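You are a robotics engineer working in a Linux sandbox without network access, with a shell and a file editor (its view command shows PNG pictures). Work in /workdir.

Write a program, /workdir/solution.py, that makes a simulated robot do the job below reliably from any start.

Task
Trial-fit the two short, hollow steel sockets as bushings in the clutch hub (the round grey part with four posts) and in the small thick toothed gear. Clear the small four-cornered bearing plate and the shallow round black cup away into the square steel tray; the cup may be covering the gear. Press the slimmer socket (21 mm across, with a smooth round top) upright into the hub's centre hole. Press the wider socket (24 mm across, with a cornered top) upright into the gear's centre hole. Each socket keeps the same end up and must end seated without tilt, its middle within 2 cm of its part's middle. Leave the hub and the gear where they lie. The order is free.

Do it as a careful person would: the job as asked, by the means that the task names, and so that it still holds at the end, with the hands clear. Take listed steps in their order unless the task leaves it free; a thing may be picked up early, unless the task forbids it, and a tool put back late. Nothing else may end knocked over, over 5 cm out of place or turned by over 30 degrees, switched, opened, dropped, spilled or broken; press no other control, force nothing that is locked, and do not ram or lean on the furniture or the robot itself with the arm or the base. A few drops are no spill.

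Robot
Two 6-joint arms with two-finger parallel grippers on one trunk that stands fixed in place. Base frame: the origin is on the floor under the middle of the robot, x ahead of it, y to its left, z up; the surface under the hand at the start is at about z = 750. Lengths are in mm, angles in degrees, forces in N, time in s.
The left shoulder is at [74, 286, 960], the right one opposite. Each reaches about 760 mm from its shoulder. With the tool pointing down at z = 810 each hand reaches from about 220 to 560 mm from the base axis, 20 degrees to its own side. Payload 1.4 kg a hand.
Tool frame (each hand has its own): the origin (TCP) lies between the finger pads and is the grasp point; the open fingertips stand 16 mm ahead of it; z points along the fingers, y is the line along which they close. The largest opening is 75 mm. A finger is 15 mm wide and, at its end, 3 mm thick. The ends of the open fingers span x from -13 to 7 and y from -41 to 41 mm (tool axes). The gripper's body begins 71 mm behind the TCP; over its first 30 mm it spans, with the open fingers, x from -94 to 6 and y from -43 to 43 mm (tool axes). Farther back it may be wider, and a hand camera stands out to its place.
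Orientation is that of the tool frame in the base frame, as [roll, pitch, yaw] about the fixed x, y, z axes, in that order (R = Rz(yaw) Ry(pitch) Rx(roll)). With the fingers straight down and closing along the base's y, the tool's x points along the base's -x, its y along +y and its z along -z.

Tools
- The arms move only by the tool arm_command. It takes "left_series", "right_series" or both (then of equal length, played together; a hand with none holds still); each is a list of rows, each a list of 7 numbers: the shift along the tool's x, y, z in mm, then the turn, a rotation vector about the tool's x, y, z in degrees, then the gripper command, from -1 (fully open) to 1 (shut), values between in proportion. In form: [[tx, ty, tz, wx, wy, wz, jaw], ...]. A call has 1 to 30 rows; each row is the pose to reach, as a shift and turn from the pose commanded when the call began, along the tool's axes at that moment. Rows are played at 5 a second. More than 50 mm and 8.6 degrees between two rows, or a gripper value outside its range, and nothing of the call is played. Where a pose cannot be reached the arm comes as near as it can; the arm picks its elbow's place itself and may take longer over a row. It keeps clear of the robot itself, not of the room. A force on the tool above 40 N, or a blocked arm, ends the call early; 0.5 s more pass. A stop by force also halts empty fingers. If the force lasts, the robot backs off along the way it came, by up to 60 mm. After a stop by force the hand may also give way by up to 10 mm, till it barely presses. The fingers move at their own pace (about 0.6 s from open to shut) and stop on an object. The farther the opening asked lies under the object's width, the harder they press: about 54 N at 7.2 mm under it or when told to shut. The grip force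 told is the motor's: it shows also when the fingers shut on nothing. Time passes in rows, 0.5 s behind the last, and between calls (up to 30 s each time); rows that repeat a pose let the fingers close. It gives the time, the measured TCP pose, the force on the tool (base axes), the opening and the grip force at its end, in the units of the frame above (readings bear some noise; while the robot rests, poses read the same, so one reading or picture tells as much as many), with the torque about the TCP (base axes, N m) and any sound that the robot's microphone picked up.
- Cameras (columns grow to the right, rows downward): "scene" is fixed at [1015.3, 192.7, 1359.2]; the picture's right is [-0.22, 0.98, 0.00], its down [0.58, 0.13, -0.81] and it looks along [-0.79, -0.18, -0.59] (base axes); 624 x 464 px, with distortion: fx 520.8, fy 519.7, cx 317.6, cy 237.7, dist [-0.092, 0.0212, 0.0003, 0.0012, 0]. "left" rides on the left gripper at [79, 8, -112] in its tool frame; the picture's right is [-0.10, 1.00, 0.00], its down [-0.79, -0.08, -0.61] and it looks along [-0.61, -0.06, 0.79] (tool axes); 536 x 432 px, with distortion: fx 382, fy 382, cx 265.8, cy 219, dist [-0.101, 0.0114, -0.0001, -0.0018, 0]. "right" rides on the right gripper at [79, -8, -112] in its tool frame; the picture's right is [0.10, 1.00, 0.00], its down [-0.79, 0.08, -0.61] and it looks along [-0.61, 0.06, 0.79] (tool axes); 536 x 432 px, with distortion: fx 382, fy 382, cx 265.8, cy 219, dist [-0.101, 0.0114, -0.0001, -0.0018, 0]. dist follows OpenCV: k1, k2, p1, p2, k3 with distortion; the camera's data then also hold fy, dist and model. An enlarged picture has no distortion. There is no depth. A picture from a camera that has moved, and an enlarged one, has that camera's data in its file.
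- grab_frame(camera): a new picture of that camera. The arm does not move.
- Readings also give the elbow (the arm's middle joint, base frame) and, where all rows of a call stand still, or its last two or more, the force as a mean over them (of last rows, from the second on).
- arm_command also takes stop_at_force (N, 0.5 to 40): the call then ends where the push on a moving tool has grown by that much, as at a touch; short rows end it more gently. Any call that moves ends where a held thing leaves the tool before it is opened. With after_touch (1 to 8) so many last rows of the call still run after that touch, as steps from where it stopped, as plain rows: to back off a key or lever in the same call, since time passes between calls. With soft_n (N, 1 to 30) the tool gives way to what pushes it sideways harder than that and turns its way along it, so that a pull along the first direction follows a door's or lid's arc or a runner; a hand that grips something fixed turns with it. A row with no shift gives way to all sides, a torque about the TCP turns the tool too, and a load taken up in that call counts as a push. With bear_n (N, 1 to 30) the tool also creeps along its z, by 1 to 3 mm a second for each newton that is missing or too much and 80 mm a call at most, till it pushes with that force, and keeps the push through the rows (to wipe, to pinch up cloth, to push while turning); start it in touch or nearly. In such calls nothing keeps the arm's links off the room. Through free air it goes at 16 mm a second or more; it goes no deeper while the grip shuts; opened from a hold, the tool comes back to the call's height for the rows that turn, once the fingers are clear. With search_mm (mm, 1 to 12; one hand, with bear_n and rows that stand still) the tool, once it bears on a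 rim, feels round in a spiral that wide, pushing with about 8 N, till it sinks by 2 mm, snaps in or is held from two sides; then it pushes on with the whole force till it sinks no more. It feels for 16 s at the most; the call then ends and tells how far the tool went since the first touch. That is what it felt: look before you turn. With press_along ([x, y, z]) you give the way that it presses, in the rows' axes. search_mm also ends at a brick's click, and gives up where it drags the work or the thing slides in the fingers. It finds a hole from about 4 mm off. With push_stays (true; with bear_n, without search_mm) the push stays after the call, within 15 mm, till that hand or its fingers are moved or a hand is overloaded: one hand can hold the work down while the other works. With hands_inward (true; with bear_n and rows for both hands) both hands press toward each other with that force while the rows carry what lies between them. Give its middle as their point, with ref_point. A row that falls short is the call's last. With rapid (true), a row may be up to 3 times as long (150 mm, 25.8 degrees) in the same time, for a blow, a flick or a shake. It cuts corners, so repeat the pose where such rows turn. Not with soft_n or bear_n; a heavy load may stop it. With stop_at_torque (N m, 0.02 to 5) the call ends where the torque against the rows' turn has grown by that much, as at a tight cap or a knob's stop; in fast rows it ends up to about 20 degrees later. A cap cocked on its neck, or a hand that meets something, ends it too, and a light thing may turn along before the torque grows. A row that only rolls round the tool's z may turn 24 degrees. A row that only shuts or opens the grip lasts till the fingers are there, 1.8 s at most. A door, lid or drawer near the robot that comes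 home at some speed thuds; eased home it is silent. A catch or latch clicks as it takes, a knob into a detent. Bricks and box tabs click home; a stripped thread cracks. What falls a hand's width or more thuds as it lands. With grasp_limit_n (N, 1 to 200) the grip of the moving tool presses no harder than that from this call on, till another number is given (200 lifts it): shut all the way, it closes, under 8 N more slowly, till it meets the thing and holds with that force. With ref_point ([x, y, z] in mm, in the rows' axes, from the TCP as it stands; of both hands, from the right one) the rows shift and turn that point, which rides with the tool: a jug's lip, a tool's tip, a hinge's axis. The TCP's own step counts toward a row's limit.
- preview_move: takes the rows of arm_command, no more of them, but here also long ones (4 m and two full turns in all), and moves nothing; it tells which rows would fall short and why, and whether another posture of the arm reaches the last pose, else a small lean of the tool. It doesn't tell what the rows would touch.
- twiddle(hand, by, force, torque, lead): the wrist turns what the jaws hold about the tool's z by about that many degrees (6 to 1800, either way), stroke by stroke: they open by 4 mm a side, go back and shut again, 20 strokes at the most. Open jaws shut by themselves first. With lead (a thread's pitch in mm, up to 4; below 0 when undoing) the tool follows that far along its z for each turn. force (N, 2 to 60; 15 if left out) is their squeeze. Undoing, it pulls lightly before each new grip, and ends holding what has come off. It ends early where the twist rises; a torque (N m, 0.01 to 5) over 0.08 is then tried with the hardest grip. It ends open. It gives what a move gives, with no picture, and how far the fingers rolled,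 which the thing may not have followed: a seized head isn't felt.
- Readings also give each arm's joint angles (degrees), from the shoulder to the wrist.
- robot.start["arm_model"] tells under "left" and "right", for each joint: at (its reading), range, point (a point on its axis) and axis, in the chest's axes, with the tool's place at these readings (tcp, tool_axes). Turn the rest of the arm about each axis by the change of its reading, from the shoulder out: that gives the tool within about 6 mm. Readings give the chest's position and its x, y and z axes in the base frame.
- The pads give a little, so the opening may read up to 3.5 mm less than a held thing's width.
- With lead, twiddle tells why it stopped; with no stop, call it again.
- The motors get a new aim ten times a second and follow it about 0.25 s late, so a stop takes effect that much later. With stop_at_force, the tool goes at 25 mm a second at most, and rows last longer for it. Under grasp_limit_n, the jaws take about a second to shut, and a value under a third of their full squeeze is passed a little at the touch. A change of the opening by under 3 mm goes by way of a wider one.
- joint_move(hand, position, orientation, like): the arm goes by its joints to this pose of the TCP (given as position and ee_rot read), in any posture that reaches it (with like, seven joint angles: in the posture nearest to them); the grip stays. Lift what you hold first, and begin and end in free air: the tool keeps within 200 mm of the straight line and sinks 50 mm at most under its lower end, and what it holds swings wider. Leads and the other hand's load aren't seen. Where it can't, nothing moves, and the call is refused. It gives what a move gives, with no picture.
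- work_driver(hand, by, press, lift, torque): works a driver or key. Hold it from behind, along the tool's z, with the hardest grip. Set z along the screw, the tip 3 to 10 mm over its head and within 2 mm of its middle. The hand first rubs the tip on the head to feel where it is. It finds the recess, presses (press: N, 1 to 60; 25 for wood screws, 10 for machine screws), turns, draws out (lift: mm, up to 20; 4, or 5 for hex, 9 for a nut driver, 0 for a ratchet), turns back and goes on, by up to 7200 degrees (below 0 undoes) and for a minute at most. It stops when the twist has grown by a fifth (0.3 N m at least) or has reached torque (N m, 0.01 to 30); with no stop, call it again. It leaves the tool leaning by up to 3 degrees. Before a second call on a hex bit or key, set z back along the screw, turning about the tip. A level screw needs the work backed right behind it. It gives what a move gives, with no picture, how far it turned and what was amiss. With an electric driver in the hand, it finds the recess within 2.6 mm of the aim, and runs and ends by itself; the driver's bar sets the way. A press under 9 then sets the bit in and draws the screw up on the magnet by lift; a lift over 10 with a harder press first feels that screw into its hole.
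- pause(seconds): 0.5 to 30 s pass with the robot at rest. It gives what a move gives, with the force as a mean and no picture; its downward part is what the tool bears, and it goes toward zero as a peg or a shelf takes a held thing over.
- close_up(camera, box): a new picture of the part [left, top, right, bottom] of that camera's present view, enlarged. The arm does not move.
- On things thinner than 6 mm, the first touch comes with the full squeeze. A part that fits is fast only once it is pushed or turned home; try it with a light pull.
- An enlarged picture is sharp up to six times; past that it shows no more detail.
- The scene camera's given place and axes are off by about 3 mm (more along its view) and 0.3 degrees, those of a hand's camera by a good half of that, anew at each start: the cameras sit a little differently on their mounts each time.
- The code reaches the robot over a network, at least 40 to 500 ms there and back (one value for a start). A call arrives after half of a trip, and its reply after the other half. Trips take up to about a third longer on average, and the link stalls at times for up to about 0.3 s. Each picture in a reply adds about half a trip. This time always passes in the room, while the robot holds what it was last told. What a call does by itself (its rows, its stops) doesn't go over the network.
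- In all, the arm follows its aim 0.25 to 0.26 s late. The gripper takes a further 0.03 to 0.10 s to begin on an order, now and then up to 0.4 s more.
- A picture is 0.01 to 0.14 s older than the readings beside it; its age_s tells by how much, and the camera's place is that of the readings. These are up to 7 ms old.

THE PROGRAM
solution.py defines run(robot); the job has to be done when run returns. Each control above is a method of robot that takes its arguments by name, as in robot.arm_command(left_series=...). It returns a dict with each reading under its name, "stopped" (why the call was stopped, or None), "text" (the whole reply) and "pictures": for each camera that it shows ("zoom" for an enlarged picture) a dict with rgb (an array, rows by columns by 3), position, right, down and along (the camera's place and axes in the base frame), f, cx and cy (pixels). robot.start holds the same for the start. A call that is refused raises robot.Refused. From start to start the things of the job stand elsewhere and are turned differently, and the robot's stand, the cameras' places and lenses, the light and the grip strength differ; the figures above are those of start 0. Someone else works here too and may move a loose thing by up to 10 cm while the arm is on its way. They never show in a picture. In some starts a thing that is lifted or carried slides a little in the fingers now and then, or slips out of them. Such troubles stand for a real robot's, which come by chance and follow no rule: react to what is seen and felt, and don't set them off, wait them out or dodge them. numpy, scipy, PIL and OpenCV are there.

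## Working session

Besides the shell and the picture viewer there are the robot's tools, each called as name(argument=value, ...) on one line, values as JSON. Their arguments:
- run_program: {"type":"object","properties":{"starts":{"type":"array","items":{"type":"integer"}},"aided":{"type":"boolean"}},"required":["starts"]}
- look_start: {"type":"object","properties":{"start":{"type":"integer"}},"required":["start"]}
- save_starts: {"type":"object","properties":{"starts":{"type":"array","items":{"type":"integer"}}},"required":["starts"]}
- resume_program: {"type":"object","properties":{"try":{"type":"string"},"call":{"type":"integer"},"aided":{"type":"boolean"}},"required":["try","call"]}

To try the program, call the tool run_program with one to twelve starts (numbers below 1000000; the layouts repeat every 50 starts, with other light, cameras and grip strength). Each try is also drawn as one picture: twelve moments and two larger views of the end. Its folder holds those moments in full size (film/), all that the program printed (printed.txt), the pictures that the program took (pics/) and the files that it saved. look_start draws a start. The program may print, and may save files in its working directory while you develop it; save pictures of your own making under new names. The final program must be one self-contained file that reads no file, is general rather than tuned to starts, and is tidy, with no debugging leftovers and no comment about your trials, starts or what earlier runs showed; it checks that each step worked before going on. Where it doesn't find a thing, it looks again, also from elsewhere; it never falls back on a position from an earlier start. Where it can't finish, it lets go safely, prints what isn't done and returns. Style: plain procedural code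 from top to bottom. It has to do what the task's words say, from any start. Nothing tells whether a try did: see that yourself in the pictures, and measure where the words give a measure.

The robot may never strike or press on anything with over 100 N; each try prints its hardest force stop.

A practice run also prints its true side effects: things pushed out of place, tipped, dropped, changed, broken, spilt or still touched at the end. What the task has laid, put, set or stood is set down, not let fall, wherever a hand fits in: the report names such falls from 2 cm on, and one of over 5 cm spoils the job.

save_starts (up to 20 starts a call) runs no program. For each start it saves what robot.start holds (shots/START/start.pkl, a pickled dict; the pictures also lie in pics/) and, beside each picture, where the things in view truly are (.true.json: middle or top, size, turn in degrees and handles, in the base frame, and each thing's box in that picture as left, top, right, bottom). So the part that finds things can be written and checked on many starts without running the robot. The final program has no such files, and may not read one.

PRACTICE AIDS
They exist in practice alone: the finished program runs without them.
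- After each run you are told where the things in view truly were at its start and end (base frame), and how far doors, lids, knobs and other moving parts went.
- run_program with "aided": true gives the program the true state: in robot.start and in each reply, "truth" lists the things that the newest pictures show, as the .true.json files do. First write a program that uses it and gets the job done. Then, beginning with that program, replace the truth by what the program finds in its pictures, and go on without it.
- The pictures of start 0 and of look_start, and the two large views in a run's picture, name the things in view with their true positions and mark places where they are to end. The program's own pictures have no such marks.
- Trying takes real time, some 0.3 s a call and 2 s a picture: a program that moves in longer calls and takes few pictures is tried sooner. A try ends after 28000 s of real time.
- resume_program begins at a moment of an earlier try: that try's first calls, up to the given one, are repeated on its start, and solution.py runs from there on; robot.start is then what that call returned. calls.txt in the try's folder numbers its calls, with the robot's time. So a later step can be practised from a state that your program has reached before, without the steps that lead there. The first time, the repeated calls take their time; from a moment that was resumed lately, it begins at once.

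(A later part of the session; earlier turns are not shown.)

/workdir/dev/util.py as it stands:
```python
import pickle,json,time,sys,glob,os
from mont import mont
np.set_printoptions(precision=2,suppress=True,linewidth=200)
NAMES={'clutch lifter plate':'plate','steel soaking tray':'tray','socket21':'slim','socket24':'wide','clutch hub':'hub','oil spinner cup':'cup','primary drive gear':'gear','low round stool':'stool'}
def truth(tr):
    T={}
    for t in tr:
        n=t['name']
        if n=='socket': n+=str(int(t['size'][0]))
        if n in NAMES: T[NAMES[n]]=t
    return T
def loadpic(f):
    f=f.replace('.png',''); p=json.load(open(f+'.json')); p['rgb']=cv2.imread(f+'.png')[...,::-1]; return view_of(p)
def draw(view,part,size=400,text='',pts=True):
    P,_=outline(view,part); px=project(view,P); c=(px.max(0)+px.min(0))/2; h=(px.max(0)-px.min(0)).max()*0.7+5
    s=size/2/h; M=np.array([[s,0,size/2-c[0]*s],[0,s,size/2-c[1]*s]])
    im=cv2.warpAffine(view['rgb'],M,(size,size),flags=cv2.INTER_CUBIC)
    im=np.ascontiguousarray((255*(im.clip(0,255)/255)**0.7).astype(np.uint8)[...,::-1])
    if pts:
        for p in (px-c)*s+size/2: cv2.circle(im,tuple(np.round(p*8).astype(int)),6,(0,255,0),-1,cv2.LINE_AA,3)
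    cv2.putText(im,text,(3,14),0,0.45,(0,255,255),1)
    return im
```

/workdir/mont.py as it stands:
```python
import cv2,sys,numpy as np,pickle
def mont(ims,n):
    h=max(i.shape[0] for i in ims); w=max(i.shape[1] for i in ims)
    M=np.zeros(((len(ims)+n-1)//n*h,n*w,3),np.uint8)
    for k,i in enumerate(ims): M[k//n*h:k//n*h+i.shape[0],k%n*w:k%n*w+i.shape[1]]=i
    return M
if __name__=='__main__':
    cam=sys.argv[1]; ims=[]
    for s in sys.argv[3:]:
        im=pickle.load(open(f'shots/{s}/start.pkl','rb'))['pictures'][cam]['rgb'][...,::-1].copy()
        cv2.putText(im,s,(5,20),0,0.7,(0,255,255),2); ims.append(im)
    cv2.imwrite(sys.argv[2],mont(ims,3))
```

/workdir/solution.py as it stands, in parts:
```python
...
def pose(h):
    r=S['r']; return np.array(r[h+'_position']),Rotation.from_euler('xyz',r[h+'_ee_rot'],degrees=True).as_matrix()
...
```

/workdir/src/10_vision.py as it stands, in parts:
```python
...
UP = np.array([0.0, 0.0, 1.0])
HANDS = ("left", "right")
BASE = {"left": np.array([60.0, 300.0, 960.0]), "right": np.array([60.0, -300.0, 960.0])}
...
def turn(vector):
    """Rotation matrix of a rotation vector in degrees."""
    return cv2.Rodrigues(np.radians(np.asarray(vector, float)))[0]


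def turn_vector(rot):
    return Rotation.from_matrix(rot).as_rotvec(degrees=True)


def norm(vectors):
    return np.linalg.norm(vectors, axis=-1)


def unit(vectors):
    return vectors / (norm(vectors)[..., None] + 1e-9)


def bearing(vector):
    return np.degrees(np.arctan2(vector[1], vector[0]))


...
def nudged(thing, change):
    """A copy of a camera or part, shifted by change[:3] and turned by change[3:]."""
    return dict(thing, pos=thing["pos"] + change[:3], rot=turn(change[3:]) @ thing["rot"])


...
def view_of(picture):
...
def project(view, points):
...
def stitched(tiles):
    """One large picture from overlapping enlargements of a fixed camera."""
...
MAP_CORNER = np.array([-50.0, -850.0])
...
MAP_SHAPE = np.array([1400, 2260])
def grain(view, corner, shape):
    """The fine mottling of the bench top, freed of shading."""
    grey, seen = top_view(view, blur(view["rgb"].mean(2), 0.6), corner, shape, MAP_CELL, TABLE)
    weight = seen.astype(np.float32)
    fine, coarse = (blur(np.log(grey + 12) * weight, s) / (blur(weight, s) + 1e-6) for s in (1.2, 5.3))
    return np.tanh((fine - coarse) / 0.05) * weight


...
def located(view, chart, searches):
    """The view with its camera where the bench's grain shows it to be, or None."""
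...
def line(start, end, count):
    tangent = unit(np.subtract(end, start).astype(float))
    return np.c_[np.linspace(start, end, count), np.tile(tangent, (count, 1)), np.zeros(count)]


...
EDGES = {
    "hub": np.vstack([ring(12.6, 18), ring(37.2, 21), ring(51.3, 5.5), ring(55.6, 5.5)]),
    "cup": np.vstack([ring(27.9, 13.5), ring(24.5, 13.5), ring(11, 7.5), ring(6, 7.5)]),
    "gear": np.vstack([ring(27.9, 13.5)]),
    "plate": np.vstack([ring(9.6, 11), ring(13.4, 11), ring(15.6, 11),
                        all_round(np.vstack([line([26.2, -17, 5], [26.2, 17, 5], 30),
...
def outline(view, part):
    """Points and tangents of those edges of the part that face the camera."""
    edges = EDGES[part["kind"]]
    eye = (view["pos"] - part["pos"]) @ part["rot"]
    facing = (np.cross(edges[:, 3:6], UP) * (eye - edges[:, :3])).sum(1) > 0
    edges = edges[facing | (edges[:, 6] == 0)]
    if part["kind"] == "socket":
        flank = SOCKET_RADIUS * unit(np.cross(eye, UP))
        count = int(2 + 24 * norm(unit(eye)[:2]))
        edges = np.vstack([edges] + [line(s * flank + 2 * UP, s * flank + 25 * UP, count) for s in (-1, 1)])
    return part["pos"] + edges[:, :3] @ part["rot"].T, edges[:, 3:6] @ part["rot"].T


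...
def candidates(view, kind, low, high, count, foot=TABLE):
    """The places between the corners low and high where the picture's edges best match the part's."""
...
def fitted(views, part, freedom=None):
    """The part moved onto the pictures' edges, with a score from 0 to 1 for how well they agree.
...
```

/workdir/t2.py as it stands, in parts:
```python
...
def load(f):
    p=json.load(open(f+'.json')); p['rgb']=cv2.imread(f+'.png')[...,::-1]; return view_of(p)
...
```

View /workdir/v/a.png

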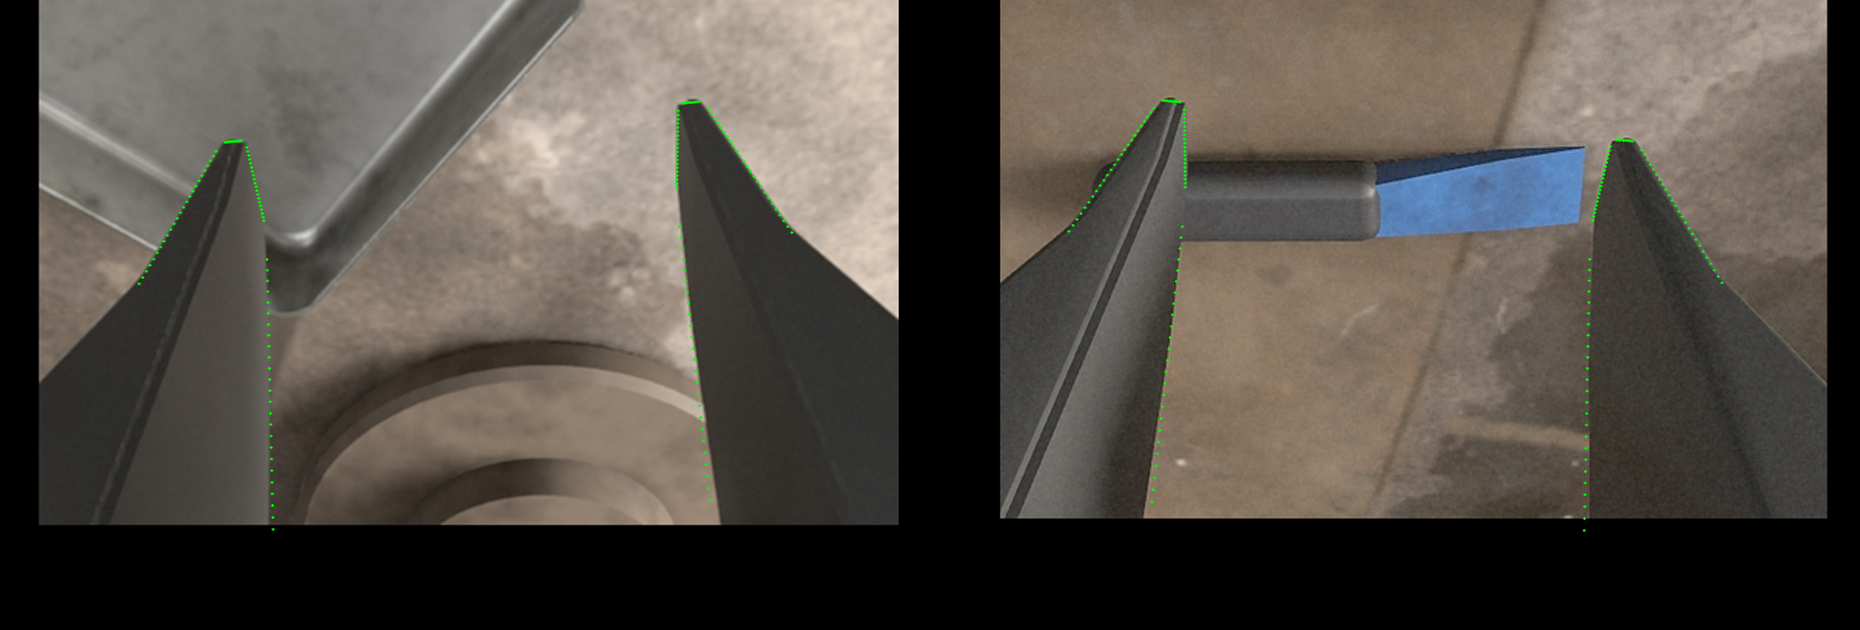

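```bash
cd /workdir; cat > t5.py <<'E'
exec(open('src/10_vision.py').read()); exec(open('dev/util.py').read())
def toolpose(r,h): return np.array(r[h+'_position']),Rotation.from_euler('xyz',r[h+'_ee_rot'],degrees=True).as_matrix()
def fingers(gap,p):
    out=[]
    for s in(-1,1):
        y=lambda d: s*(gap/2+d)
        out+=[line([5,y(0),16],[-4,y(0),16],20),line([-9,y(p[0]),13],[-30,y(p[1]),-14],25),line([7,y(p[2]),14],[7,y(p[3]),-10],25),line([7,y(0.8),p[4]],[7,y(2.2),p[4]],10)]
    return np.vstack(out)
p=[0,0.1,3.15,7.0,16.3]
def cal(r,pic,h):
    v=view_of(pic); EDGES['f']=fingers(r[h+'_finger_gap'],p); pos,rot=toolpose(r,h)
    f=dict(kind='f',pos=pos,rot=rot)
    f=max((fitted([v],dict(f,pos=pos+v['rot']@[a,b,0]),[3,3,3,0,0,0]) for a in(-2,0,2) for b in (-2,0,2)),key=lambda f:f['score'])
    for k in range(2): f=fitted([v],f,[3,3,3,0,0,0])
    return (f['pos']-pos)@rot,(v['pos']-f['pos'])@rot,f['score']
for run in('runs/005_start1','runs/005_start5'):
    D=pickle.load(open(run+'/data.pkl','rb'))
    for H in D['hand']:
        h=H['h']
        if H['n']=='jaw' and H['r'][h+'_finger_gap']>5:
            print(h,H['r'][h+'_finger_gap'],*cal(H['r'],H['z'],h),cal(H['r'],H['p'],h)[0])
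for h in HANDS:
    A=[]
    for s in range(40):
        r=pickle.load(open(f'shots/{s}/start.pkl','rb')); a,b,c=cal(r,r['pictures'][h],h); A.append([*a,*b,c,r[h+'_finger_gap']])
    A=np.array(A); print(h,A.mean(0),A.std(0),A.min(0),A.max(0),sep='\n')
E
python3 t5.py
```

```text
left 52.8 [-2.93 -0.02  1.86] [  81.89    6.71 -114.59] 0.9257278087594474 [-2.83 -0.05  1.33]
left 74.8 [-2.95  0.12  1.69] [  81.89    6.67 -114.42] 0.8938878132504388 [-2.92  0.04  1.45]
right 51.9 [ 0.23 -1.44 -2.95] [  77.51   -7.21 -109.66] 0.9113053525139765 [ 0.43 -1.61 -3.31]
right 75.1 [-0.1  -1.43 -2.32] [  77.84   -7.22 -110.28] 0.9162695022628021 [ 0.05 -1.6  -2.61]
left 52.1 [-0.09 -0.86 -3.92] [  78.32    8.64 -108.89] 0.9044736640566138 [ 0.08 -0.98 -4.31]
left 74.9 [-0.33 -0.83 -3.8 ] [  78.45    8.59 -109.12] 0.9426841226873821 [-0.23 -0.94 -4.14]
right 52.5 [-1.41  3.11 -1.17] [  80.09   -9.86 -111.2 ] 0.8759274540450008 [-1.33  2.97 -1.48]
right 74.9 [-1.5   3.   -1.21] [  80.08   -9.73 -111.25] 0.8491256883786453 [-1.28  2.86 -1.41]
left
[  -0.78   -0.18   -1.95   79.71    7.87 -110.7     0.87   75.03]
[1.86 1.27 2.17 1.59 0.99 2.15 0.06 0.08]
[  -4.73   -3.69   -5.52   76.6     5.99 -115.      0.69   74.9 ]
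[   3.18    2.27    2.56   82.96   10.4  -107.15    0.96   75.2 ]
right
[  -0.71    0.     -1.6    79.57   -7.76 -110.99    0.88   75.03]
[1.69 1.45 1.51 1.33 1.06 1.51 0.05 0.08]
[  -5.24   -2.71   -4.44   76.51  -10.22 -114.29    0.7    74.9 ]
[   3.21    2.86    1.28   83.57   -5.92 -108.07    0.97   75.2 ]
```

```bash
cd /workdir; cat > src/20_arm.py <<'E'


# ---------------------------------------------------------------- the arms' geometry

DOWN = np.diag([-1.0, 1.0, -1.0])
WRIST = np.array([-44.0, 0.0, -166.4])
SHOULDER_OUT, UPPER_ARM, FOREARM, WRIST_LINK = 20.0, 264.0, 252.3, 73.7
JOINT_LOW = np.array([-120.0, -30, 16, -65, -75, -110])
JOINT_HIGH = np.array([120.0, 110, 150, 98, 75, 110])
JOINT_SLACK = np.array([0.2, 0.55, 0.42, 0.33, 0.25, 0.35])
FULL_GAP = 75.0
TIP = 16.0


def attitude(heading, lean):
    """Tool axes with the fingers closing level, leaning outward along the heading."""
    return turn([0, 0, heading]) @ turn([0, -lean, 0]) @ DOWN


def joints_of(hand, pose):
    """Swing, shoulder, elbow (0 when stretched), wrist pitch, wrist yaw and roll for a tool pose."""
    wrist = pose["pos"] + pose["rot"] @ WRIST - BASE[hand]
    swing = bearing(wrist)
    pitch, yaw, roll = Rotation.from_matrix(turn([0, 0, -swing]) @ pose["rot"] @ DOWN).as_euler("YXZ")
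    out = norm(wrist[:2]) - SHOULDER_OUT + WRIST_LINK * np.sin(pitch)
    up = wrist[2] + WRIST_LINK * np.cos(pitch)
    elbow = np.arccos(np.clip((out ** 2 + up ** 2 - UPPER_ARM ** 2 - FOREARM ** 2) / (2 * UPPER_ARM * FOREARM), -1, 1))
    shoulder = np.arctan2(out, up) - np.arctan2(FOREARM * np.sin(elbow), UPPER_ARM + FOREARM * np.cos(elbow))
    return np.r_[swing, np.degrees([shoulder, elbow, np.pi + pitch - shoulder - elbow, yaw, roll])]


def pose_of(hand, joints):
    shoulder, forearm, link = np.radians(np.cumsum(joints[1:4]))
    wrist = sum(length * np.array([np.sin(a), 0, np.cos(a)])
                for length, a in ((UPPER_ARM, shoulder), (FOREARM, forearm), (WRIST_LINK, link)))
    swing = turn([0, 0, joints[0]])
    rot = swing @ turn([0, np.degrees(link) - 180, 0]) @ turn([joints[4], 0, 0]) @ turn([0, 0, joints[5]]) @ DOWN
    return {"pos": BASE[hand] + swing @ (wrist + [SHOULDER_OUT, 0, 0]) - rot @ WRIST, "rot": rot}


def folded(swing):
    return np.array([swing, 9.0, 74.0, 94.0, 0.0, 0.0])


def shifted(pose, shift):
    return dict(pose, pos=pose["pos"] + shift)


def compose(frame, local):
    return dict(local, pos=frame["pos"] + frame["rot"] @ local["pos"], rot=frame["rot"] @ local["rot"])


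def relative(frame, pose):
    return dict(pose, pos=(pose["pos"] - frame["pos"]) @ frame["rot"], rot=frame["rot"].T @ pose["rot"])


def finger_sections(gap, side):
    """Corners of cross-sections of one finger in the tool frame, from its tip to its root."""
    return np.array([[[x, side * (gap / 2 + y), z] for x in (back, 7) for y in (0, thick)]
                     for z, back, thick in ((TIP, -8, 3), (-14, -32, 8), (-45, -56, 19), (-68, -92, 26))], float)


def finger_edges(gap):
    edges = []
    for side in (-1, 1):
        for start, end, count in (([4.2, 0, 14.5], [-4.8, 0, 14.5], 20), ([-9.8, 0, 11.5], [-30.8, 0.1, -15.5], 25),
                                  ([6.2, 3.15, 12.5], [6.2, 7, -11.5], 25), ([6.2, 0.8, 14.8], [6.2, 2.2, 14.8], 10)):
            edges.append(line(*(np.add([start, end], [0, gap / 2, 0]) * [1, side, 1]), count))
    return np.vstack(edges)


def gripper_points(gap):
    """Points on the fingers, and points on the gripper's body, camera and rod, in the tool frame."""
    fingers = []
    for side in (-1, 1):
        sections = finger_sections(gap, side)
        edges = np.vstack([np.linspace(a, b, 6) for a, b in zip(sections, sections[1:])])
        fingers.append(np.linspace(edges[:, :2], edges[:, 2:], 4).reshape(-1, 3))
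    body = [[x, y, z] for x in np.linspace(-94, 7, 6) for y in np.linspace(-62, 62, 7) for z in (-71, -100)]
    camera = [[86 + x, y, -121 + z] for x, z in ((-17, 0), (17, 0), (0, 17), (9, 9)) for y in (-20, 0, 20)]
    rod = [[x, y, -116] for x in (10, 30, 50) for y in (-12, 12)]
    return np.vstack(fingers), np.array(body + camera + rod, float)


# ---------------------------------------------------------------- knowing where a hand is

def read_pose(job, hand):
    reading = job["reading"]
    return {"pos": np.array(reading[hand + "_position"], float),
            "rot": Rotation.from_euler("xyz", reading[hand + "_ee_rot"], degrees=True).as_matrix()}


def gap_of(job, hand):
    return job["reading"][hand + "_finger_gap"]


def corrected(job, hand, pose):
    """The true pose that goes with a pose as the motors read it."""
    return {"pos": pose["pos"] + job[hand]["shift"], "rot": pose["rot"] @ job[hand]["twist"]}


def true_pose(job, hand):
    return corrected(job, hand, read_pose(job, hand))


def joints_for(job, hand, pose):
    """The joint readings at which the tool truly has this pose."""
    return joints_of(hand, {"pos": pose["pos"] - job[hand]["shift"], "rot": pose["rot"] @ job[hand]["twist"].T})


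def close_up(job, camera, view, point, radius):
    """An enlargement of the view round a point, with the camera where the view has it."""
    size = np.array(view["rgb"].shape[1::-1], float)
    half = np.clip(radius * view["f"][0] / norm(point - view["pos"]) / size[1], 1 / 12, 1 / 2) * size
    middle = np.clip(project(view, point), half, size - half)
    box = [int(round(v)) for v in np.r_[middle - half, middle + half]]
    zoom = view_of(job["robot"].close_up(camera=camera, box=box)["pictures"]["zoom"])
    return compose(view, relative(view.get("as_read", view), zoom))


def with_gripper_hidden(view, tool, gap):
    hidden = np.zeros(view["rgb"].shape[:2], np.uint8)
    solids = [np.array([[x, y, z] for x in (-94, 7) for y in (-70, 70) for z in (-62, -90)], float)]
    for side in (-1, 1):
        sections = finger_sections(gap - 1, side)
        solids += [np.vstack(pair) for pair in zip(sections, sections[1:])]
    for solid in solids:
        pixels = project(view, tool["pos"] + solid @ tool["rot"].T)
        cv2.fillConvexPoly(hidden, cv2.convexHull(pixels.astype(np.int32)), 255)
    return dict(view, hidden=hidden)


def measure_mount(job, hand):
    """Find from the fingertips in its picture how the hand's camera sits on the gripper."""
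    tool = read_pose(job, hand)
    view = view_of(job["robot"].grab_frame(camera=hand)["pictures"][hand])
    zoom = close_up(job, hand, view, tool["pos"], 42)
    fingers = dict(tool, kind="fingers", edges=finger_edges(gap_of(job, hand)))
    slide = [3, 3, 3, 0, 0, 0]
    fingers = max((fitted([zoom], shifted(fingers, zoom["rot"] @ [a, b, 0]), slide)
                   for a in (-2.5, 0, 2.5) for b in (-2.5, 0, 2.5)), key=lambda f: f["score"])
    fingers = fitted([zoom], fitted([zoom], fingers, slide), slide)
    if fingers["score"] > job[hand].get("mount", {"score": -1})["score"]:
        job[hand]["mount"] = relative(zoom, dict(tool, score=fingers["score"],
                                                 pos=(fingers if fingers["score"] > 0.6 else tool)["pos"]))


def look(job, hand, searches=(24, 3)):
    """A picture from the hand's camera; where the bench's grain is recognised, it corrects the hand's pose."""
    arm = job[hand]
    raw = view_of(job["robot"].grab_frame(camera=hand)["pictures"][hand])
    camera_on_tool = relative(arm["mount"], dict(raw, pos=np.zeros(3), rot=np.eye(3)))
    guess = compose(true_pose(job, hand), camera_on_tool)
    view = located(guess, job["chart"], searches) or located(guess, job["chart"], (80, 8, 3))
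    if view:
        tool, read = compose(view, arm["mount"]), read_pose(job, hand)
        arm["shift"], arm["twist"] = tool["pos"] - read["pos"], read["rot"].T @ tool["rot"]
    view = dict(view or guess, sure=bool(view), as_read={"pos": raw["pos"], "rot": raw["rot"]})
    return with_gripper_hidden(view, true_pose(job, hand), gap_of(job, hand))


# ---------------------------------------------------------------- moving

def play(job, hand, rows, **options):
    """Send rows of six numbers with the hand's present grip. True if nothing stopped them."""
    jaw = float(np.clip(1 - 2 * job[hand]["gap"] / FULL_GAP, -1, 1))
    options[hand + "_series"] = [[float(v) for v in row] + [jaw] for row in rows]
    job["reading"] = job["robot"].arm_command(**options)
    return not job["reading"]["stopped"]


def set_gap(job, hand, gap, **options):
    job[hand]["gap"] = gap
    return play(job, hand, np.zeros((3, 6)), **options)


def follow(job, hand, path, **options):
    """Go through joint positions. Each joint's command leads by what its friction holds back."""
    arm = job[hand]
    for first in range(0, len(path), 30):
        last = joints_of(hand, read_pose(job, hand))
        lead = arm["lead"]
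        start = pose_of(hand, last + lead)
        rows = []
        for joints in path[first:first + 30]:
            lead = np.clip(lead + 6 * (joints - last), np.minimum(-JOINT_SLACK, lead), np.maximum(JOINT_SLACK, lead))
            step = relative(start, pose_of(hand, joints + lead))
            rows.append(np.r_[step["pos"], turn_vector(step["rot"])])
            last = joints
        if not play(job, hand, rows, **options):
            arm["lead"] = np.zeros(6)
            return False
        arm["lead"] = np.clip(last + lead - joints_of(hand, read_pose(job, hand)), -2 * JOINT_SLACK, 2 * JOINT_SLACK)
    return True


def straight(job, hand, goal, step=8.0, **options):
    """Move the tool along a straight line to a true pose."""
    start = true_pose(job, hand)
    change = np.r_[goal["pos"] - start["pos"], turn_vector(goal["rot"] @ start["rot"].T)]
    count = int(max(norm(change[:3]) / step, norm(change[3:]) / 4)) + 2
    path = [joints_for(job, hand, nudged(start, change * k / count)) for k in range(1, count + 1)]
    return follow(job, hand, path, **options)


def joint_path(hand, stations):
    """Joint positions through the stations, spaced to suit one row each."""
    path = []
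    for a, b in zip(stations, stations[1:]):
        poses = [pose_of(hand, joints) for joints in np.linspace(a, b, 9)]
        steps = [relative(p, q) for p, q in zip(poses, poses[1:])]
        count = int(8 * max(max(norm(s["pos"]) / 24, norm(turn_vector(s["rot"])) / 5) for s in steps)) + 2
        path += list(np.linspace(a, b, count)[1:])
    return path


def settle(job, hand, goal, within=0.6):
    """Bring the tool to a true pose, checking by the hand's camera. Gives the last view."""
    for _ in range(6):
        straight(job, hand, goal)
        view = look(job, hand, (8,))
        miss = relative(goal, true_pose(job, hand))
        if norm((goal["rot"] @ miss["pos"]) * [1, 1, 0.6]) < within and norm(turn_vector(miss["rot"])) < 1.5 * within:
            break
    return view
E
python3 - <<'E'
s=open('src/10_vision.py').read()
s=s.replace('''    edges = EDGES[part["kind"]]
    eye''','''    edges = part["edges"] if "edges" in part else EDGES[part["kind"]]
    eye''')
open('src/10_vision.py','w').write(s)
E
cat > dev/hook.py <<'E'

# ======== development hooks
import pickle,time,sys
np.set_printoptions(precision=1,suppress=True,linewidth=200)
LOG=open('log.txt','w')
def log(*a): print(*a,file=LOG,flush=True)
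NAMES={'clutch lifter plate':'plate','steel soaking tray':'tray','socket21':'slim','socket24':'wide','clutch hub':'hub','oil spinner cup':'cup','primary drive gear':'gear','low round stool':'stool'}
TR={}
def note_truth(r):
    for t in r.get('truth') or []:
        n=t['name']
        if n=='socket': n+=str(int(t['size'][0]))
        if n in NAMES:
            n=NAMES[n]; k=lambda t:(t['centre'],t['yaw'],t['tilt'])
            if n not in TR or k(TR[n])!=k(t): log('      TRUE',n,*k(t),t['foot_top_z'])
            TR[n]=t
class Spy:
    def __init__(s,robot): s.r=robot; s.start=robot.start; s.Refused=robot.Refused; s.n=0; s.pic=0; note_truth(s.start)
    def __getattr__(s,name):
        def f(**kw):
            r=getattr(s.r,name)(**kw); s.n+=1
            if r.get('pictures'): s.pic+=1
            if name=='arm_command':
                h='left' if 'left_series' in kw else 'right'; o={k:v for k,v in kw.items() if 'series' not in k}
                ex={k:v for k,v in r.items() if not k.startswith(('left_','right_','chest')) and 'joints allow' not in k and k not in('text','truth','pictures','clock') and v is not None}
                log('  #%d t%.0f'%(s.n,r['clock']),h[0],len(kw[h+'_series']),r[h+'_position'],'F',r[h+'_ft_force'],'gap',r[h+'_finger_gap'],r[h+'_gripper_force'],o or '',ex or '')
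            note_truth(r); r.pop('truth',None)
            return r
        return f
_look=look
def look(job,hand,*a):
    v=_look(job,hand,*a); p=true_pose(job,hand)
    log('    look pic',job['robot'].pic,hand[0],v.get('agreeing'),'tool',p['pos'],Rotation.from_matrix(p['rot']@DOWN).as_euler('ZYX',degrees=True),'shift',job[hand]['shift'],turn_vector(job[hand]['twist']))
    return v
E
cat > dev/exp1.py <<'E'
def new_job(robot):
    job={'robot':robot,'reading':robot.start,'parts':{}}
    for h in HANDS: job[h]={'shift':np.zeros(3),'twist':np.eye(3),'lead':np.zeros(6),'gap':75.}
    return job
def park(job,h):
    q=joints_of(h,read_pose(job,h)); follow(job,h,joint_path(h,[q,folded(q[0]),folded(75 if h=='left' else -75)]))
def go(job,h,pose,via=False):
    q=joints_of(h,read_pose(job,h)); g=joints_for(job,h,pose); follow(job,h,joint_path(h,[q]+[folded(g[0])]*via+[g]))
def at(h,p,lean,low):
    R=attitude(bearing(p-BASE[h]),lean); pos=np.r_[p[:2],0]-R@[0,0,13]; pos[2]=low-(R@[7,0,TIP])[2]
    return dict(pos=pos,rot=R)
def run(robot):
    robot=Spy(robot); job=new_job(robot)
    for h in HANDS: measure_mount(job,h); log(job[h]['mount']); park(job,h)
    sc=view_of(robot.grab_frame(camera='scene')['pictures']['scene'])
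    V=stitched([view_of(robot.close_up(camera='scene',box=[x,y,x+178,y+132])['pictures']['zoom']) for x in np.linspace(0,624-178,4) for y in np.linspace(0,464-132,4)])
    job['chart']=grain(V,MAP_CORNER,MAP_SHAPE)
    P={k:fitted([V],candidates(V,k,np.array([150,-600]),np.array([800,600]),1,f)[0]) for k,f in(('hub',750),('cup',764.8),('tray',750))}
    off=P['hub']['pos']-TR['hub']['centre']; off[2]=0; log('off',off)
    h='right'
    g=at(h,P['cup']['pos'],20,767); go(job,h,shifted(g,55*UP),True); look(job,h); settle(job,h,shifted(g,22*UP),1); settle(job,h,g)
    set_gap(job,h,0); straight(job,h,shifted(g,55*UP)); look(job,h)
    t=P['tray']['pos']; t=t-unit(t-BASE[h])*40
    g=at(h,t,20,755); go(job,h,shifted(g,65*UP)); look(job,h); settle(job,h,shifted(g,5*UP),1.5); straight(job,h,g); look(job,h); set_gap(job,h,66); straight(job,h,shifted(g,65*UP))
    P['gear']=P['cup']
    for name,into,top in(('wide','gear',765),('slim','hub',782)):
        job[h]['gap']=45
        g=at(h,P[into]['pos'],0,800); go(job,h,shifted(g,20*UP)); v=settle(job,h,g,3); close_up(job,h,v,P[into]['pos'],40);log('pic',robot.pic)
        p=np.r_[(TR[name]['centre']+off)[:2],750]
        g=at(h,p,0,766); go(job,h,shifted(g,55*UP)); v=settle(job,h,shifted(g,22*UP),1.5)
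        z=close_up(job,h,v,p+14*UP,25); z2=close_up(job,'scene',sc,p,25); close_up(job,'scene',sc,P[into]['pos'],25)
        s=max((fitted([z],dict(kind='socket',pos=p+[a,b,0],rot=np.eye(3))) for a in(-2,0,2) for b in(-2,0,2)),key=lambda s:s['score']); log(name,s['pos'],p,s['score'],'pic',robot.pic)
        g=at(h,s['pos'],0,766); v=settle(job,h,g); close_up(job,h,v,p+14*UP,25)
        set_gap(job,h,0); v=look(job,h); close_up(job,h,v,p+14*UP,25); held=relative(true_pose(job,h),s)
        straight(job,h,shifted(g,50*UP)); v=look(job,h); s=compose(true_pose(job,h),held); z=close_up(job,h,v,s['pos']+14*UP,25)
        s2=fitted([z],s,[2,2,2,3,3,0]); log('held',s2['pos']-s['pos'],s2['rot'][:,2]*57.3,s2['score'],'pic',robot.pic)
        g=at(h,P[into]['pos'],0,top+16); g['pos']=np.r_[P[into]['pos'][:2],top]-g['rot']@held['pos']
        go(job,h,shifted(g,(800-top)*UP)); look(job,h); settle(job,h,shifted(g,4*UP),0.4)
        log('RESUME',robot.n); pickle.dump(dict({k:v for k,v in job.items() if k!='robot'},g=g,held=held,off=off),open(name+'.pkl','wb'))
        for k in range(10):
            p=true_pose(job,h); straight(job,h,dict(g,pos=np.r_[g['pos'][:2],p['pos'][2]-2.5])); v=look(job,h,(8,)); s=compose(true_pose(job,h),held); log('   bottom',s['pos']-off)
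            if job['reading'][h+'_ft_force'][2]>18: break
        close_up(job,h,v,s['pos']+14*UP,30); close_up(job,'scene',sc,P[into]['pos'],25); log('pic',robot.pic)
        play(job,h,np.zeros((10,6)),bear_n=25); look(job,h,(8,)); log('   bottom',compose(true_pose(job,h),held)['pos']-off)
        set_gap(job,h,40); job[h]['lead']=np.zeros(6); straight(job,h,shifted(g,50*UP)); v=look(job,h); close_up(job,'scene',sc,P[into]['pos'],25); log('pic',robot.pic)
    park(job,h); robot.grab_frame(camera='scene')
E
cat src/10_vision.py src/20_arm.py dev/hook.py dev/exp1.py > solution.py; python3 -c "
exec(open('src/10_vision.py').read()); exec(open('src/20_arm.py').read())
q=np.array([20,40,50,60,10,30.]); print(joints_of('left',pose_of('left',q)), pose_of('left',folded(75)))"
```

```text
[20. 40. 50. 60. 10. 30.] {'pos': array([ 132.55843274,  570.7917575 , 1009.42362389]), 'rot': array([[-0.25846434, -0.96592583,  0.01354554],
       [-0.96460206,  0.25881905,  0.05055265],
       [-0.05233596,  0.        , -0.99862953]])}
```

run_program(starts=[0], aided=true)

```text
start 0: the program ran to its end; ended at 177 s after 208 calls; force stops 0; side effects: clutch hub was pushed out of place; clutch hub is still touched; picture: runs/007_start0/film.png
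truly, at the start (base frame, mm): clutch lifter plate middle [600.0, -31.0, 756.0], turned -90.0 degrees; steel soaking tray middle [378.0, 172.0, 770.0], turned 34.0 degrees; socket middle [286.0, -55.0, 764.0], turned -41.0 degrees; clutch hub middle [429.0, -39.0, 766.0], turned 176.0 degrees; oil spinner cup middle [410.0, -160.0, 772.0], turned -90.0 degrees; socket middle [291.0, -195.0, 764.0], turned 52.0 degrees; primary drive gear middle [410.0, -160.0, 757.0], turned -90.0 degrees; wire brush middle [315.0, -520.0, 770.0], turned 88.0 degrees; used clutch spring middle [638.0, -157.0, 762.0], turned -123.0 degrees; used clutch spring middle [648.0, -141.0, 762.0], turned -123.0 degrees; used clutch spring middle [658.0, -125.0, 762.0], turned -123.0 degrees; blue plastic scraper middle [424.0, -494.0, 761.0], turned 85.0 degrees; low round stool middle [616.0, 303.0, 833.0], turned -90.0 degrees
truly, at the end (base frame, mm): clutch lifter plate middle [600.0, -31.0, 756.0], turned -90.0 degrees; steel soaking tray middle [378.0, 172.0, 770.0], turned 34.0 degrees; socket middle [292.0, -142.0, 764.0], turned -41.0 degrees; clutch hub middle [120.0, -584.0, 981.0], turned 63.0 degrees; oil spinner cup middle [363.0, 142.0, 761.0], turned -55.0 degrees; socket middle [413.0, -162.0, 773.0], turned 51.0 degrees; primary drive gear middle [410.0, -160.0, 757.0], turned -90.0 degrees; wire brush middle [315.0, -520.0, 770.0], turned 88.0 degrees; oily grey rag middle [340.0, -800.0, 758.0], its own corners [[401.0, -723.0, 751.0], [435.0, -812.0, 751.0], [311.0, -906.0, 751.0], [251.0, -789.0, 749.0]], 72% lying open; blue plastic scraper middle [424.0, -494.0, 761.0], turned 85.0 degrees
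```

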